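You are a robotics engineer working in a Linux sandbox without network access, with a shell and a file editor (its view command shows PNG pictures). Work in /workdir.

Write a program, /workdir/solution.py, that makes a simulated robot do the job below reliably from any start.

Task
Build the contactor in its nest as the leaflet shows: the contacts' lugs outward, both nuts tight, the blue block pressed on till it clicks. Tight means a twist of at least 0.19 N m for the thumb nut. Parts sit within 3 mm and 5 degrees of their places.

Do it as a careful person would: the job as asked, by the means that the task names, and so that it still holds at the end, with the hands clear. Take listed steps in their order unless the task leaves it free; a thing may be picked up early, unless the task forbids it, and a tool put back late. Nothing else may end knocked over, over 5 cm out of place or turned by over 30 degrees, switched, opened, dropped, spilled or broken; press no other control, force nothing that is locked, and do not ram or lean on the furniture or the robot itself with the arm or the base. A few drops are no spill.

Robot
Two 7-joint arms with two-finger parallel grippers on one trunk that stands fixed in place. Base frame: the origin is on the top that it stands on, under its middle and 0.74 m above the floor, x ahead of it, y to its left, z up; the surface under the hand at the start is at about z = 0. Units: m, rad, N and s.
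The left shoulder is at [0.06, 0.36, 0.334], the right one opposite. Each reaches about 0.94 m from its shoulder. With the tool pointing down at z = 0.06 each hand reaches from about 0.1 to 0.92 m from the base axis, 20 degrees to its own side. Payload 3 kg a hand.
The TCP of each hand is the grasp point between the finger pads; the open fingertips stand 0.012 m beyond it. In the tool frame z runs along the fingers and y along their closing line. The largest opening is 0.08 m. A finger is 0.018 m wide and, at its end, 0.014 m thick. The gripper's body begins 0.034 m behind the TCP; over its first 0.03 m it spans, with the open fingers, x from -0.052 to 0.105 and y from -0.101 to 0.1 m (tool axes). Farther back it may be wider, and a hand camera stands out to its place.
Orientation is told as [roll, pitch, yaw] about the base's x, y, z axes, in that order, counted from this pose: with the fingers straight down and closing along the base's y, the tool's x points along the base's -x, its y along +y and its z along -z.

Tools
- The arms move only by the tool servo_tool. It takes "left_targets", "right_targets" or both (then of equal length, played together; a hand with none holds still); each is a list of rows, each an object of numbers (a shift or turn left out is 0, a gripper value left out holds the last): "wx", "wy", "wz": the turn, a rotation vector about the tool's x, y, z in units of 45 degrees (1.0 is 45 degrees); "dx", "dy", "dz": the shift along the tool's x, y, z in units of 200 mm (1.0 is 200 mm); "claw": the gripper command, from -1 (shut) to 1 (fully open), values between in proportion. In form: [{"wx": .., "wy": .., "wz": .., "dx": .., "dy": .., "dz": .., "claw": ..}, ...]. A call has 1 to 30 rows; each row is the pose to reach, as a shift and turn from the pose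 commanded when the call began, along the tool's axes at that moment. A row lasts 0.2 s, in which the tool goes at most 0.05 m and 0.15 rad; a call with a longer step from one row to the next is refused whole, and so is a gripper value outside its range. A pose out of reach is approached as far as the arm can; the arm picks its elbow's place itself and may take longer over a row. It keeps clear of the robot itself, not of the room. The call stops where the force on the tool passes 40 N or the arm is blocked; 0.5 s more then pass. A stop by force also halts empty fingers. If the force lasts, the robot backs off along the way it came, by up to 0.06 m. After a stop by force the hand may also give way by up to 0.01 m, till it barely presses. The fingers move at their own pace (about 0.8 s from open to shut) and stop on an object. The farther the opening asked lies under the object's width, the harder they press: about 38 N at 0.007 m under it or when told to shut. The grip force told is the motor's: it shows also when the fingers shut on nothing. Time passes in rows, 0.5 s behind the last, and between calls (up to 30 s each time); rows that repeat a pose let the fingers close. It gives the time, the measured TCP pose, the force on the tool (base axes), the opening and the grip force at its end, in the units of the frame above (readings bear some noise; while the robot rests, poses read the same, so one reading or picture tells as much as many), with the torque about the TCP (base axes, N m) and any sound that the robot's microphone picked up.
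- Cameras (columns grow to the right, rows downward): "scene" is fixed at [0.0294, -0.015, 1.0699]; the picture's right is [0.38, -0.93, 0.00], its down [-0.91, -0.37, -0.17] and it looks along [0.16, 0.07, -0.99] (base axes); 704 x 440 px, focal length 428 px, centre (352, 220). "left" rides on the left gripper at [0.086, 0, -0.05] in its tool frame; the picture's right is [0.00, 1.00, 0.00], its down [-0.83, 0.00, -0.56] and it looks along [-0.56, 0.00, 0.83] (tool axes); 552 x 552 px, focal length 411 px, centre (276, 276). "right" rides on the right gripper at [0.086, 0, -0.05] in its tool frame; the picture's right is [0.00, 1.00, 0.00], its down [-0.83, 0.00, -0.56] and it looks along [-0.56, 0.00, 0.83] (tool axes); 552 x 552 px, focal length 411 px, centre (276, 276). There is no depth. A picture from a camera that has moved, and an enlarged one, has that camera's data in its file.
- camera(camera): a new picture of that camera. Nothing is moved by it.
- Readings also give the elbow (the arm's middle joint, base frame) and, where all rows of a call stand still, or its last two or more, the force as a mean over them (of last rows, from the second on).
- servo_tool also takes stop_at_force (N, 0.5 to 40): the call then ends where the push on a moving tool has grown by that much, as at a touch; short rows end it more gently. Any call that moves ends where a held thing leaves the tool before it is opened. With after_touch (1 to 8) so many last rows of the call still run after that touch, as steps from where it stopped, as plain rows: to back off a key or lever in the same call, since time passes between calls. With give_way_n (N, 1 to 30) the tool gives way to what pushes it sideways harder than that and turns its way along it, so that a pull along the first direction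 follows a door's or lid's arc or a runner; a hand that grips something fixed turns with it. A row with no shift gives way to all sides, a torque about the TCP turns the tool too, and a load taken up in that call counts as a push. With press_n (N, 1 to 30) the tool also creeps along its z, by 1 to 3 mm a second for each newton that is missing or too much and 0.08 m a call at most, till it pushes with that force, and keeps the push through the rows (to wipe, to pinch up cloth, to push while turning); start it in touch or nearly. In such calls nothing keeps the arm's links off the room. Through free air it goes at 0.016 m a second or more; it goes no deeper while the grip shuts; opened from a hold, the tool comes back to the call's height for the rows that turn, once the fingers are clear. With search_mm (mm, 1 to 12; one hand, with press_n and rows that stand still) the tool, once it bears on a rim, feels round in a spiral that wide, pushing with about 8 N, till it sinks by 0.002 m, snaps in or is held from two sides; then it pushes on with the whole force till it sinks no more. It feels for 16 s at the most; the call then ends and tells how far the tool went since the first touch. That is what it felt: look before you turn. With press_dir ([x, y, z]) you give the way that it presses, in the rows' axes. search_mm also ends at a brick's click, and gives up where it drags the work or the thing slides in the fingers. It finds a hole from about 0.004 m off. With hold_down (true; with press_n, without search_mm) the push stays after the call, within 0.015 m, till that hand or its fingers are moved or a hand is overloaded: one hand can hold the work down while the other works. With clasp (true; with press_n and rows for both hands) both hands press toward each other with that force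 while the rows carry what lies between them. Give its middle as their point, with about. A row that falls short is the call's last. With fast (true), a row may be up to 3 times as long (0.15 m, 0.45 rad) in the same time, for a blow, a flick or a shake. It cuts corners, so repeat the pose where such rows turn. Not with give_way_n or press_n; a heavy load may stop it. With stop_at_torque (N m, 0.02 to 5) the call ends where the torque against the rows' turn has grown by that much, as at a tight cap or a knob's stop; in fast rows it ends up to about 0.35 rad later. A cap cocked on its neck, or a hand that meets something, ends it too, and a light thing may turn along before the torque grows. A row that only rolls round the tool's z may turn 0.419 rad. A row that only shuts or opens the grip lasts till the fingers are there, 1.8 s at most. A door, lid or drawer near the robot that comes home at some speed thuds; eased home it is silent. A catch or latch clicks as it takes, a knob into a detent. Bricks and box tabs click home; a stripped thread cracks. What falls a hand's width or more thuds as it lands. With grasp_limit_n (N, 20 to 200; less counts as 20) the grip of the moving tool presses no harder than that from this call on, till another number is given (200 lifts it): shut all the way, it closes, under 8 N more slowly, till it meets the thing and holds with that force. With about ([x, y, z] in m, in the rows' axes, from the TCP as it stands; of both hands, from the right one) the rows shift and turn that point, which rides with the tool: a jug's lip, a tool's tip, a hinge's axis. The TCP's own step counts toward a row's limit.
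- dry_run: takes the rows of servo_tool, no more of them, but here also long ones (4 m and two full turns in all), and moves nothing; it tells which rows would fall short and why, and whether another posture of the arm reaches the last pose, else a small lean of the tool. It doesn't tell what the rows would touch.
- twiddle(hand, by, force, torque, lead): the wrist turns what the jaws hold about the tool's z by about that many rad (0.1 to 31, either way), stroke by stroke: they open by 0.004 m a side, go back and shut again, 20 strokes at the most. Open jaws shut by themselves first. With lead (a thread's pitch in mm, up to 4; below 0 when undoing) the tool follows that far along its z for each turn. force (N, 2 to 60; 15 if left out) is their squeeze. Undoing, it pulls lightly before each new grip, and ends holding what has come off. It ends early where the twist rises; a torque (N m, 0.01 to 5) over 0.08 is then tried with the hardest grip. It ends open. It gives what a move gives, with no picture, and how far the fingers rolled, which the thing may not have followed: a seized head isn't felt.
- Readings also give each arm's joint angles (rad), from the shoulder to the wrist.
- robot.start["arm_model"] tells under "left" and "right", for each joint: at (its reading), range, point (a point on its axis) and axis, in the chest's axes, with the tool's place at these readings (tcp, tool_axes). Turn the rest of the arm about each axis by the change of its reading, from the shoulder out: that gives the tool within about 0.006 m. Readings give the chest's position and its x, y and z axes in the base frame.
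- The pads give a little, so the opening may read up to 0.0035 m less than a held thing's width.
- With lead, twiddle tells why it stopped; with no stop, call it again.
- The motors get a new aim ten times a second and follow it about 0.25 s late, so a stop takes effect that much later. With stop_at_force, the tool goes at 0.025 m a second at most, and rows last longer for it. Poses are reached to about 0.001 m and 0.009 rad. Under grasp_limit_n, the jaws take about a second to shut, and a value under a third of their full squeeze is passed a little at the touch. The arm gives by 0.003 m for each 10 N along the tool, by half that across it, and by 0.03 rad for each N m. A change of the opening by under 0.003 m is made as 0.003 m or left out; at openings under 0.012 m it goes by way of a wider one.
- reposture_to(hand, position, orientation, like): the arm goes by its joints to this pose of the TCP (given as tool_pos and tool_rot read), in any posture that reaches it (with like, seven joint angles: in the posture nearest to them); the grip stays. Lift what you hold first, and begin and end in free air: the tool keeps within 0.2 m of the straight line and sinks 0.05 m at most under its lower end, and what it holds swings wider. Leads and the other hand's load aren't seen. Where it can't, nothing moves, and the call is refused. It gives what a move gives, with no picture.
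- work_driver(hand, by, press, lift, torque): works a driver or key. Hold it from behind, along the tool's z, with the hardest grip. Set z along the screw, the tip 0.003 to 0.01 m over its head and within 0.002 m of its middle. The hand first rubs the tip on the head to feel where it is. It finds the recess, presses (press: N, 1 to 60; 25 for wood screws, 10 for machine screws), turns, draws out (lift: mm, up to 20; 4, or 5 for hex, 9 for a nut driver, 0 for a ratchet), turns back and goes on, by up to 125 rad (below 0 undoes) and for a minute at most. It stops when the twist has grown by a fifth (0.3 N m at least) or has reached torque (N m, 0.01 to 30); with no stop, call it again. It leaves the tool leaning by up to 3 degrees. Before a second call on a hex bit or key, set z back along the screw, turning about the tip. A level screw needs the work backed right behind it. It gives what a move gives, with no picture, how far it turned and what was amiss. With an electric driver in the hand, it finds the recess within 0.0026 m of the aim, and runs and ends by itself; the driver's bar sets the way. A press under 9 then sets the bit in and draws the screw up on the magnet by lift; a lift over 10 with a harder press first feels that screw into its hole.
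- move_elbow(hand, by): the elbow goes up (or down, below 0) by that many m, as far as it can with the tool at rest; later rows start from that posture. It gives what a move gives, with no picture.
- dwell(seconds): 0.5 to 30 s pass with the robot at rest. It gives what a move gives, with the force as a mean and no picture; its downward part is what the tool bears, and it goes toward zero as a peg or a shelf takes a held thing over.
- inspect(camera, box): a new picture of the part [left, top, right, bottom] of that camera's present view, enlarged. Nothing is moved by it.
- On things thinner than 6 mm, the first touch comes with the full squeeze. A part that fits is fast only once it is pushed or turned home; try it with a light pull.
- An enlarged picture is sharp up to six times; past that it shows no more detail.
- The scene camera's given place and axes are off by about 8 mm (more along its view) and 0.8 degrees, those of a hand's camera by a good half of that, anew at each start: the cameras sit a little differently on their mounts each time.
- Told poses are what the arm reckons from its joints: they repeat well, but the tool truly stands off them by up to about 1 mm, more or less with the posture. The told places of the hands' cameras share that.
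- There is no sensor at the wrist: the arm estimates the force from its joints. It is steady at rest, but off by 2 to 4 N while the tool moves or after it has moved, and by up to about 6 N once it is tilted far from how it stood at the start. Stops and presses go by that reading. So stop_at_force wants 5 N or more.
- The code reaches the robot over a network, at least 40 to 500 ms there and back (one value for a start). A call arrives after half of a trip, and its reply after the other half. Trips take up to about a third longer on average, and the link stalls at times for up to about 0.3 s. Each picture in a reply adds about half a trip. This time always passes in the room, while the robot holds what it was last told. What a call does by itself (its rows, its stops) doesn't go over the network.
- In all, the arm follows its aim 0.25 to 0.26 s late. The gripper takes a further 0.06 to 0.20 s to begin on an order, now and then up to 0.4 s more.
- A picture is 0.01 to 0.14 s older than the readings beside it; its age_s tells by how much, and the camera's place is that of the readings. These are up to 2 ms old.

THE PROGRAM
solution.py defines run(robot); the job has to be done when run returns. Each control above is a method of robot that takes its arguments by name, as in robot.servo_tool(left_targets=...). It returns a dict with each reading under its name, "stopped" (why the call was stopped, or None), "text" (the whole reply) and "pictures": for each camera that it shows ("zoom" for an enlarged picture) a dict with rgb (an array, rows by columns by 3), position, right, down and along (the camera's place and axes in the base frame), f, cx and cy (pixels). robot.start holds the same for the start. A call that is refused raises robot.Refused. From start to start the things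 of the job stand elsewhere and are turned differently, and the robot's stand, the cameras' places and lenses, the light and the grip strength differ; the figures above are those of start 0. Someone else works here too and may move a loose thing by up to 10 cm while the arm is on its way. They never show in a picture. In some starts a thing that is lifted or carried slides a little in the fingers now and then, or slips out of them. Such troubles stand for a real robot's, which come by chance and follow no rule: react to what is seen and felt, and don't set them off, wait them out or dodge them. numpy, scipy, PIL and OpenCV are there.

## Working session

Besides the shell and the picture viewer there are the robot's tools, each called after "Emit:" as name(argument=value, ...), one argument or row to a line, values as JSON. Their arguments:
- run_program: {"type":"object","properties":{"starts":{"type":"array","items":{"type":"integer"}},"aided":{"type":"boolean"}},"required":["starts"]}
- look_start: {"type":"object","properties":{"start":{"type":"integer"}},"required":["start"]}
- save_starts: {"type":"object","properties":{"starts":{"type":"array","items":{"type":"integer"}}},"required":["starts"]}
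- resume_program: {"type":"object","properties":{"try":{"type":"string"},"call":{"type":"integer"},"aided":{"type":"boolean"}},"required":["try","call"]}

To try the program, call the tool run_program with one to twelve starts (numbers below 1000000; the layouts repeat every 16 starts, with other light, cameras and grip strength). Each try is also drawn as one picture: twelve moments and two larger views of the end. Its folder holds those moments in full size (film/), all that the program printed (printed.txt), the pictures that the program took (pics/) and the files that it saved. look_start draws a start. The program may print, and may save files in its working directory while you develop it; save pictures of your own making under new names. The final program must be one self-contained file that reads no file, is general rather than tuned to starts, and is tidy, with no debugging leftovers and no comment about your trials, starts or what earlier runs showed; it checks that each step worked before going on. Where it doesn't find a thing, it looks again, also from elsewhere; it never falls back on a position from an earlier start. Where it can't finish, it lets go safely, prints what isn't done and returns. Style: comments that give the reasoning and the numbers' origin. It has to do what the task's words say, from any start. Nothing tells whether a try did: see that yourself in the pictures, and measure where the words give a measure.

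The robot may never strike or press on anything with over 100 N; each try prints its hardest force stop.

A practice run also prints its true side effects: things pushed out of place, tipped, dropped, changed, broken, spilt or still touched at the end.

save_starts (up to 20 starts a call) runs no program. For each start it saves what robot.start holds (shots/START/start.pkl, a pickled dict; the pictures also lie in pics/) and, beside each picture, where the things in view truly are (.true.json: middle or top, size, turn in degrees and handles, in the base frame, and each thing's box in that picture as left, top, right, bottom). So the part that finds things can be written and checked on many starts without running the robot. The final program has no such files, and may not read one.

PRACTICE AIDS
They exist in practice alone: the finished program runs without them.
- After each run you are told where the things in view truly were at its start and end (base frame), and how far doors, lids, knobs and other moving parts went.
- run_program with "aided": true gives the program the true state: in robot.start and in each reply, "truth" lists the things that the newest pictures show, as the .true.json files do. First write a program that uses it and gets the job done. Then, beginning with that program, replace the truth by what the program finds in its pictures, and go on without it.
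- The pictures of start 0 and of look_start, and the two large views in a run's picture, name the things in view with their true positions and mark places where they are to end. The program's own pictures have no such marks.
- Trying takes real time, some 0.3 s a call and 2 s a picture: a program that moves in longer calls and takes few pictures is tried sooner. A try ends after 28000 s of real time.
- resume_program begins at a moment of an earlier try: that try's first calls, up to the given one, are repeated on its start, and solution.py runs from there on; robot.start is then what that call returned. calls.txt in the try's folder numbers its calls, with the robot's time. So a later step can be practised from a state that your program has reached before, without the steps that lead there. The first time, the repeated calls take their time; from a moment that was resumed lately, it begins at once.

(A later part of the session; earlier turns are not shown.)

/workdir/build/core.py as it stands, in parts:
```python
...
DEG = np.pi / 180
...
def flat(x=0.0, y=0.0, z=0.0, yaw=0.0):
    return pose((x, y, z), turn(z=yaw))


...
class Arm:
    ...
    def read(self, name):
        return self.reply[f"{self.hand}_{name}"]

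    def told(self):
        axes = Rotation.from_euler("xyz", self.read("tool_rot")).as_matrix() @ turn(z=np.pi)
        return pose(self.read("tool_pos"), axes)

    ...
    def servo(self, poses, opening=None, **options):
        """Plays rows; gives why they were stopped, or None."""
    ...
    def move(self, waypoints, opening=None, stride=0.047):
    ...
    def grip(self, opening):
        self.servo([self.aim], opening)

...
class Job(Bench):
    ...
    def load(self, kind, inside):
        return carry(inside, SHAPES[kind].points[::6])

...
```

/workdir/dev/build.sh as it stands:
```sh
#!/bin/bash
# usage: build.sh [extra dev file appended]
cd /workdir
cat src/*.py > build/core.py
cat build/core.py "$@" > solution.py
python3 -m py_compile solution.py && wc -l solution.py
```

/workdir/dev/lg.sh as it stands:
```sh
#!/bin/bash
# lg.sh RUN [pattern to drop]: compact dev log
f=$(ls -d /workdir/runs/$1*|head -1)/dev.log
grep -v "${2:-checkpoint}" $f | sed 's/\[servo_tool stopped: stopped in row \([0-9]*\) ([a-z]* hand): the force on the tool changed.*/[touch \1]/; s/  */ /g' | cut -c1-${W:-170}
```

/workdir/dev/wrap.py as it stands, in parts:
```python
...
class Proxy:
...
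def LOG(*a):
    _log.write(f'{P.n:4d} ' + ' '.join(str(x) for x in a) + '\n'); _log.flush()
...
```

Emit:
run_program(
  starts=[2],
  aided=true,
)

```text
start 2: the program ran to its end; ended at 650 s after 261 calls; force stops 0; side effects: none; picture: runs/018_start2/film.png
truly, at the start (base frame, m): magnet coil middle [0.417, 0.327, 0.014], turned -18.0 degrees; return spring middle [0.394, 0.081, 0.007], turned -88.0 degrees; contact carrier middle [0.108, 0.214, 0.02], turned 100.0 degrees; contact bridge middle [0.448, -0.237, 0.006], turned 48.0 degrees; contact bridge middle [0.343, -0.218, 0.006], turned 97.0 degrees; contact bridge middle [0.188, -0.266, 0.006], turned 83.0 degrees; terminal rail middle [0.227, 0.334, 0.011], turned 110.0 degrees; fixed contact middle [0.178, 0.109, 0.01], turned -171.0 degrees; fixed contact middle [0.136, 0.015, 0.01], turned -167.0 degrees; fixed contact middle [0.407, -0.122, 0.01], turned -145.0 degrees; terminal rail middle [0.251, 0.204, 0.011], turned 166.0 degrees; fixed contact middle [0.255, -0.377, 0.01], turned 102.0 degrees; fixed contact middle [0.184, -0.207, 0.01], turned -129.0 degrees; fixed contact middle [0.405, -0.068, 0.01], turned 75.0 degrees; arc chute middle [0.39, 0.199, 0.02], turned 60.0 degrees; thumb nut middle [0.523, -0.242, 0.007], turned -80.0 degrees
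truly, at the end (base frame, m): magnet coil middle [0.417, 0.327, 0.014], turned -18.0 degrees; return spring middle [0.394, 0.081, 0.007], turned -88.0 degrees; contact carrier middle [0.108, 0.214, 0.02], turned 100.0 degrees; contact bridge middle [0.448, -0.237, 0.006], turned 48.0 degrees; contact bridge middle [0.343, -0.218, 0.006], turned 97.0 degrees; contact bridge middle [0.188, -0.266, 0.006], turned 83.0 degrees; terminal rail middle [0.33, 0.05, 0.077], turned 90.0 degrees; fixed contact middle [0.178, 0.109, 0.01], turned -171.0 degrees; fixed contact middle [0.136, 0.015, 0.01], turned -167.0 degrees; fixed contact middle [0.407, -0.122, 0.01], turned -145.0 degrees; terminal rail middle [0.27, 0.05, 0.077], turned -90.0 degrees; fixed contact middle [0.255, -0.377, 0.01], turned 102.0 degrees; fixed contact middle [0.184, -0.207, 0.01], turned -129.0 degrees; fixed contact middle [0.405, -0.068, 0.01], turned 75.0 degrees; arc chute middle [0.3, 0.049, 0.095], turned 90.0 degrees; thumb nut middle [0.3, 0.108, 0.115], turned -119.0 degrees
rail sits [-0.4  0.2 -0.   0.4 -0.  -0.1] 0.79
rail sits [-0.2 -0.6  0.6 -0.1  0.1 -0.1] 0.81
chute sits [-0.7 -0.4  0.5  0.1  0.  -0.2] 0.88
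nut sits [-0.1 -0.1  0.6 -0.5  0.1 -0. ] 0.96
nut sits [ 0.2  0.9 -0.4  0.2 -0.2  0. ] 0.96
block sits [-0.4 -1.1 -0.2  0.8  0.1 -0. ] 0.79
```

```bash
cd /workdir; W=200 dev/lg.sh 018 | grep -v " held \| off " | awk '/PICK nut/{f=1} f' | sed 's/None//g; s/the twist at the wrist rose to the torque asked for/TORQUE/g; s/ t [0-9.]* ([0-9,-]*)/ /' | cut -c1-130
```

```text
 135 PICK nut left (265,-163,-0) -0d w 24.4 hand (265,-163,17) 40d -> (-58,-0,108) -80d drop 0.0
 142 took -0.2 -0.1 -0.2 0.1 0.2 -0.0 z 0.5 sup 0.98 open 23.8 pic 50
 151 [touch 8]
 152 begin  50d z 130.2 F [0.6, 0.8, 2.1] M [-0.22, -0.1, -0.01] open 23.8    stopped in row 8 (left hand): the force on the tool 
 153 []
 154 twiddle  -70d z 129.0 F [1.7, 0.6, 1.1] M [-0.18, -0.04, -0.07] open 37.4 17.802 7  
 155 []
 156 twiddle  -111d z 127.7 F [-0.5, 0.5, 0.5] M [-0.17, -0.07, -0.07] open 37.4 16.406 6  
 157 []
 158 [twiddle stopped: TORQUE]
 158 twiddle  62d z 127.2 F [1.1, -1.7, 1.2] M [0.21, 0.01, -0.08] open 36.3 3.211 4  TORQUE
 159 []
 160 open  62d z 127.2 F [1.1, -1.7, 1.2] M [0.21, -0.01, -0.07] open 36.3    
 162 shut  62d z 127.2 F [1.0, -1.5, 1.2] M [0.24, 0.02, -0.07] open 23.0    
 163 roll  60d z 127.2 F [1.2, -1.6, 0.9] M [0.15, 0.02, -0.01] open 23.0    
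 164 roll  58d z 127.2 F [1.0, -0.2, 1.1] M [-0.04, 0.03, 0.0] open 23.0    
 165 roll  55d z 127.2 F [0.8, -0.7, 0.4] M [-0.11, 0.03, 0.01] open 23.0    
 166 []
 167 roll  53d z 127.2 F [1.8, -0.2, 1.2] M [-0.15, 0.1, -0.02] open 23.0    
 168 roll  50d z 127.2 F [0.7, -0.2, 1.7] M [-0.07, -0.04, -0.03] open 23.0    
 169 roll  48d z 127.2 F [0.9, 0.6, 0.8] M [-0.27, -0.11, -0.08] open 23.0    
 170 []
 171 roll  40d z 127.2 F [1.7, 0.1, 1.7] M [-0.06, -0.09, -0.02] open 23.0    
 172 roll  33d z 127.2 F [1.4, 0.1, 2.5] M [-0.22, 0.0, 0.1] open 23.0    
 173 roll  25d z 127.3 F [1.2, -0.9, 2.3] M [-0.18, -0.06, 0.18] open 23.0    
 174 []
 175 roll  18d z 127.3 F [1.1, 1.1, 2.6] M [-0.22, -0.21, 0.02] open 23.0    
 176 roll  10d z 127.3 F [-0.2, 1.5, 2.9] M [-0.16, -0.18, 0.16] open 23.0    
 177 roll  3d z 127.3 F [0.0, 0.5, 2.7] M [-0.03, -0.21, 0.14] open 23.4    
 178 []
 179 roll  -5d z 127.4 F [-1.1, -0.2, 2.9] M [0.06, -0.19, 0.16] open 23.4    
 180 roll  -12d z 127.4 F [-0.7, 1.7, 4.9] M [-0.09, -0.11, 0.06] open 23.8    
 183 >> nut sits [-0.1 -0.1 0.6 -0.5 0.1 -0. ] 0.96
 188 PICK nut right (522,-243,-0) -0d w 24.4 hand (522,-243,17) -100d -> (58,0,108) -80d drop 0.0
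 195 took 0.4 -0.6 1.2 -0.1 0.1 0.0 z 0.5 sup 0.97 open 24.2 pic 65
 204 [touch 8]
 205 begin  -90d z 128.9 F [-0.6, 1.0, 1.0] M [-0.23, -0.18, -0.06] open 24.2    stopped in row 8 (right hand): the force on the t
 206 [([0.3, 0.108, 0.12], -70.0)]
 207 twiddle  138d z 125.8 F [-0.3, 1.3, -0.3] M [-0.23, -0.12, -0.05] open 38.2 17.977 7  
 208 [([0.3, 0.108, 0.117], -16.0)]
 209 twiddle  148d z 122.8 F [0.7, 0.7, -0.3] M [-0.08, 0.07, 0.01] open 38.2 15.533 6  
 210 [([0.3, 0.108, 0.116], -176.0)]
 211 [twiddle stopped: TORQUE]
 211 twiddle  -128d z 121.2 F [0.2, 1.0, -0.6] M [-0.17, -0.05, -0.04] open 37.4 5.358 5  TORQUE
 212 [([0.3, 0.108, 0.115], -128.0)]
 213 open  -128d z 121.2 F [0.2, 1.1, -0.6] M [-0.15, -0.04, -0.03] open 37.4    
 215 shut  -128d z 121.2 F [0.2, 1.0, -0.4] M [-0.18, -0.03, -0.03] open 23.4    
 216 roll  -127d z 121.2 F [-0.8, 1.1, 0.2] M [-0.13, -0.13, -0.12] open 23.4    
 217 roll  -125d z 121.2 F [0.1, 0.4, -0.3] M [-0.13, -0.01, -0.07] open 23.4    
 218 roll  -124d z 121.2 F [-0.4, 0.7, -0.3] M [-0.16, -0.03, -0.11] open 23.4    
 219 [([0.3, 0.108, 0.115], -125.0)]
 220 roll  -122d z 121.2 F [0.5, 1.0, 0.8] M [-0.11, 0.05, -0.07] open 23.4    
 221 roll  -121d z 121.2 F [0.4, 1.0, 0.3] M [-0.14, -0.04, -0.07] open 23.4    
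 222 roll  -119d z 121.2 F [0.2, 1.4, -1.0] M [-0.25, -0.11, -0.1] open 23.4    
 223 [([0.3, 0.108, 0.115], -120.0)]
 224 roll  -118d z 121.2 F [-0.7, 0.9, 0.7] M [-0.12, -0.2, -0.15] open 23.4    
 227 >> nut sits [ 0.2 0.9 -0.4 0.2 -0.2 0. ] 0.96
 228 PICK block right (232,-81,-0) 125d w 39.8 hand (232,-81,24) -145d -> (-0,-0,108) -0d drop 0.0
 237 took 0.1 -0.6 0.2 -0.0 -0.1 -0.0 z 0.9 sup 0.74 open 39.4 pic 79
 246 [touch 7]
 247 before  -180d z 133.9 F [-0.3, 0.8, 1.7] M [-0.13, -0.21, -0.01] open 39.4    stopped in row 7 (right hand): the force on the
 248 [sound] heard snap
 248 pressed  -180d z 132.6 F [-3.9, -5.5, 20.4] M [-0.25, -0.1, -0.05] open 39.4   snap 
 249 dwell  -180d z 132.6 F [-3.9, -5.4, 20.4] M [-0.25, -0.11, -0.08] open 39.4    
 250 still  -180d z 132.6 F [-3.8, -5.2, 20.3] M [-0.26, -0.09, -0.07] open 39.4    
 251 up  -180d z 132.6 F [-2.8, -3.6, 14.9] M [-0.24, -0.14, -0.06] open 39.4    
 252 up  -180d z 132.6 F [-1.5, -1.6, 9.2] M [-0.18, -0.16, -0.07] open 39.4    
 253 up  -180d z 132.6 F [-0.3, 0.3, 3.6] M [-0.16, -0.19, -0.06] open 39.4    
 254 up  -180d z 132.6 F [0.5, 1.7, -2.6] M [-0.15, -0.2, -0.06] open 39.4    
 255 up  -180d z 132.8 F [0.9, 1.3, -10.6] M [-0.15, -0.14, -0.03] open 39.4    
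 258 >> block sits [-0.4 -1.1 -0.2 0.8 0.1 -0. ] 0.79
 261 END real 480 cpu 24
```

```bash
cd /workdir && cat > dev/e8.py <<'EOF'
def run(robot):
    global P, _log
    P = Proxy(robot); _log = open('dev.log', 'w')
    P.start = pickle.load(open('/workdir/shots/0/start.pkl', 'rb')); arm = Arm(P, 'right')
    arm.reply = P.dwell(seconds=0.5); arm.aim = arm.told()
    def nut():
        r = P.camera(camera=arm.hand); return [(t['centre'][2], t['yaw']) for t in r.get('truth', []) if 'nut' in t['name'] and t['centre'][1] > 0.08 and t['centre'][2] > 0.1]
    def tw(torque, by=31):
        r = arm.reply = P.twiddle(hand=arm.hand, by=by, force=15, torque=torque, lead=0.8); arm.aim = arm.told()
        LOG('twiddle', torque, r.get('fingers rolled'), r.get('strokes'), r.get('heard'), 'z %.1f' % (arm.aim[2, 3] * 1e3), nut())
    def step(angle):
        home = arm.aim; arm.grip(0); m0 = arm.read('ft_torque')[2]
        arm.servo([home @ flat(yaw=-angle * DEG)] * 2); m1 = arm.read('ft_torque')[2]; g = arm.read('grasp_force'); o = arm.opening; h = arm.reply.get('heard')
        arm.servo([arm.aim] * 4); m2 = arm.read('ft_torque')[2]
        arm.grip(34); m3 = arm.read('ft_torque')[2]
        LOG('step', angle, 'M', m0, m1, m2, m3, 'twist %.2f' % (m1 - m3), 'grip', g, 'open %.1f' % o, h, nut()); arm.move([home])
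    tw(0.08)
    for i in range(12): step(12)
    for t in (0.3, 0.4, 0.5, 0.7, 1.0):
        tw(t, 3); step(12)
EOF
dev/build.sh dev/wrap.py dev/e8.py
```

```text
1687 solution.py
```

Emit:
resume_program(
  try="018_start2",
  call=210,
  aided=true,
)

```text
start 2: the program ran to its end; ended at 781 s after 115 calls; force stops 0; side effects: none; picture: runs/019_start2/film.png
truly, at the start (base frame, m): magnet coil middle [0.417, 0.327, 0.014], turned -18.0 degrees; return spring middle [0.394, 0.081, 0.007], turned -88.0 degrees; contact carrier middle [0.108, 0.214, 0.02], turned 100.0 degrees; contact bridge middle [0.448, -0.237, 0.006], turned 48.0 degrees; contact bridge middle [0.343, -0.218, 0.006], turned 97.0 degrees; contact bridge middle [0.188, -0.266, 0.006], turned 83.0 degrees; terminal rail middle [0.227, 0.334, 0.011], turned 110.0 degrees; fixed contact middle [0.178, 0.109, 0.01], turned -171.0 degrees; fixed contact middle [0.136, 0.015, 0.01], turned -167.0 degrees; fixed contact middle [0.407, -0.122, 0.01], turned -145.0 degrees; terminal rail middle [0.251, 0.204, 0.011], turned 166.0 degrees; fixed contact middle [0.255, -0.377, 0.01], turned 102.0 degrees; fixed contact middle [0.184, -0.207, 0.01], turned -129.0 degrees; fixed contact middle [0.405, -0.068, 0.01], turned 75.0 degrees; arc chute middle [0.39, 0.199, 0.02], turned 60.0 degrees; thumb nut middle [0.523, -0.242, 0.007], turned -80.0 degrees
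truly, at the end (base frame, m): magnet coil middle [0.417, 0.327, 0.014], turned -18.0 degrees; contact carrier middle [0.108, 0.214, 0.02], turned 100.0 degrees; contact bridge middle [0.343, -0.218, 0.006], turned 97.0 degrees; contact bridge middle [0.188, -0.266, 0.006], turned 83.0 degrees; terminal rail middle [0.33, 0.05, 0.077], turned 89.0 degrees; fixed contact middle [0.178, 0.109, 0.01], turned -171.0 degrees; fixed contact middle [0.136, 0.015, 0.01], turned -167.0 degrees; terminal rail middle [0.271, 0.051, 0.077], turned -90.0 degrees; fixed contact middle [0.184, -0.207, 0.01], turned -129.0 degrees; arc chute middle [0.3, 0.049, 0.095], turned 89.0 degrees; thumb nut middle [0.3, 0.108, 0.115], turned -141.0 degrees; thumb nut middle [0.3, -0.008, 0.115], turned 178.0 degrees; auxiliary block middle [0.232, -0.08, 0.013], turned -55.0 degrees; magnet frame middle [0.3, 0.05, 0.063], turned -90.0 degrees; leaflet middle [0.587, 0.129, 0.133], turned -82.0 degrees
```

```bash
cd /workdir; W=200 dev/lg.sh 019 | sed 's/None//g; s/the twist at the wrist rose to the torque asked for/TORQUE/g' | cut -c1-130
```

```text
 2 [twiddle stopped: TORQUE]
 3 twiddle 0.08 4.102 4  z 121.5 [(0.115, -78.0)]
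 8 step 12 M -0.01 0.08 0.06 0.02 twist 0.06 grip 34.0 open 24.2  [(0.115, -90.0)]
 14 step 12 M 0.0 0.02 0.0 -0.01 twist 0.03 grip 34.2 open 23.4  [(0.115, -101.0)]
 20 step 12 M 0.0 0.19 0.14 0.13 twist 0.06 grip 34.2 open 23.0  [(0.115, -101.0)]
 26 step 12 M 0.08 0.18 0.16 0.14 twist 0.04 grip 34.3 open 23.0  [(0.115, -102.0)]
 32 step 12 M 0.09 0.01 -0.04 -0.12 twist 0.13 grip 34.0 open 23.4  [(0.115, -102.0)]
 38 step 12 M 0.04 0.18 0.1 0.15 twist 0.03 grip 34.2 open 23.0  [(0.115, -102.0)]
 44 step 12 M 0.07 -0.12 -0.03 0.02 twist -0.14 grip 34.0 open 23.4  [(0.115, -102.0)]
 50 step 12 M 0.09 0.08 -0.02 0.05 twist 0.03 grip 34.2 open 23.4  [(0.115, -102.0)]
 56 step 12 M 0.15 0.06 0.08 0.12 twist -0.06 grip 33.8 open 23.4  [(0.115, -101.0)]
 62 step 12 M 0.11 0.12 0.18 0.22 twist -0.10 grip 34.3 open 23.4  [(0.115, -101.0)]
 68 step 12 M 0.11 0.02 -0.03 0.02 twist 0.00 grip 34.4 open 23.4  [(0.115, -101.0)]
 74 step 12 M -0.03 -0.09 -0.1 -0.08 twist -0.01 grip 33.8 open 23.4  [(0.115, -101.0)]
 76 [twiddle stopped: TORQUE]
 77 twiddle 0.3 1.1 2  z 121.0 [(0.115, -122.0)]
 82 step 12 M 0.03 0.16 0.0 -0.07 twist 0.23 grip 34.0 open 23.4  [(0.115, -134.0)]
 85 twiddle 0.4 3.002 3  z 120.5 [(0.115, -135.0)]
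 90 step 12 M 0.0 0.01 -0.11 -0.17 twist 0.18 grip 34.0 open 24.2  [(0.115, -135.0)]
 93 twiddle 0.5 3.002 3  z 120.2 [(0.115, -135.0)]
 98 step 12 M -0.14 0.33 0.13 -0.03 twist 0.36 grip 33.9 open 23.8  [(0.115, -139.0)]
 101 twiddle 0.7 3.002 3  z 120.4 [(0.115, -140.0)]
 106 step 12 M -0.04 -0.04 -0.09 0.06 twist -0.10 grip 33.8 open 23.4  [(0.115, -140.0)]
 109 twiddle 1.0 3.002 2  z 120.2 [(0.115, -140.0)]
 114 step 12 M -0.04 0.09 0.02 -0.06 twist 0.15 grip 33.9 open 24.2  [(0.115, -141.0)]
```

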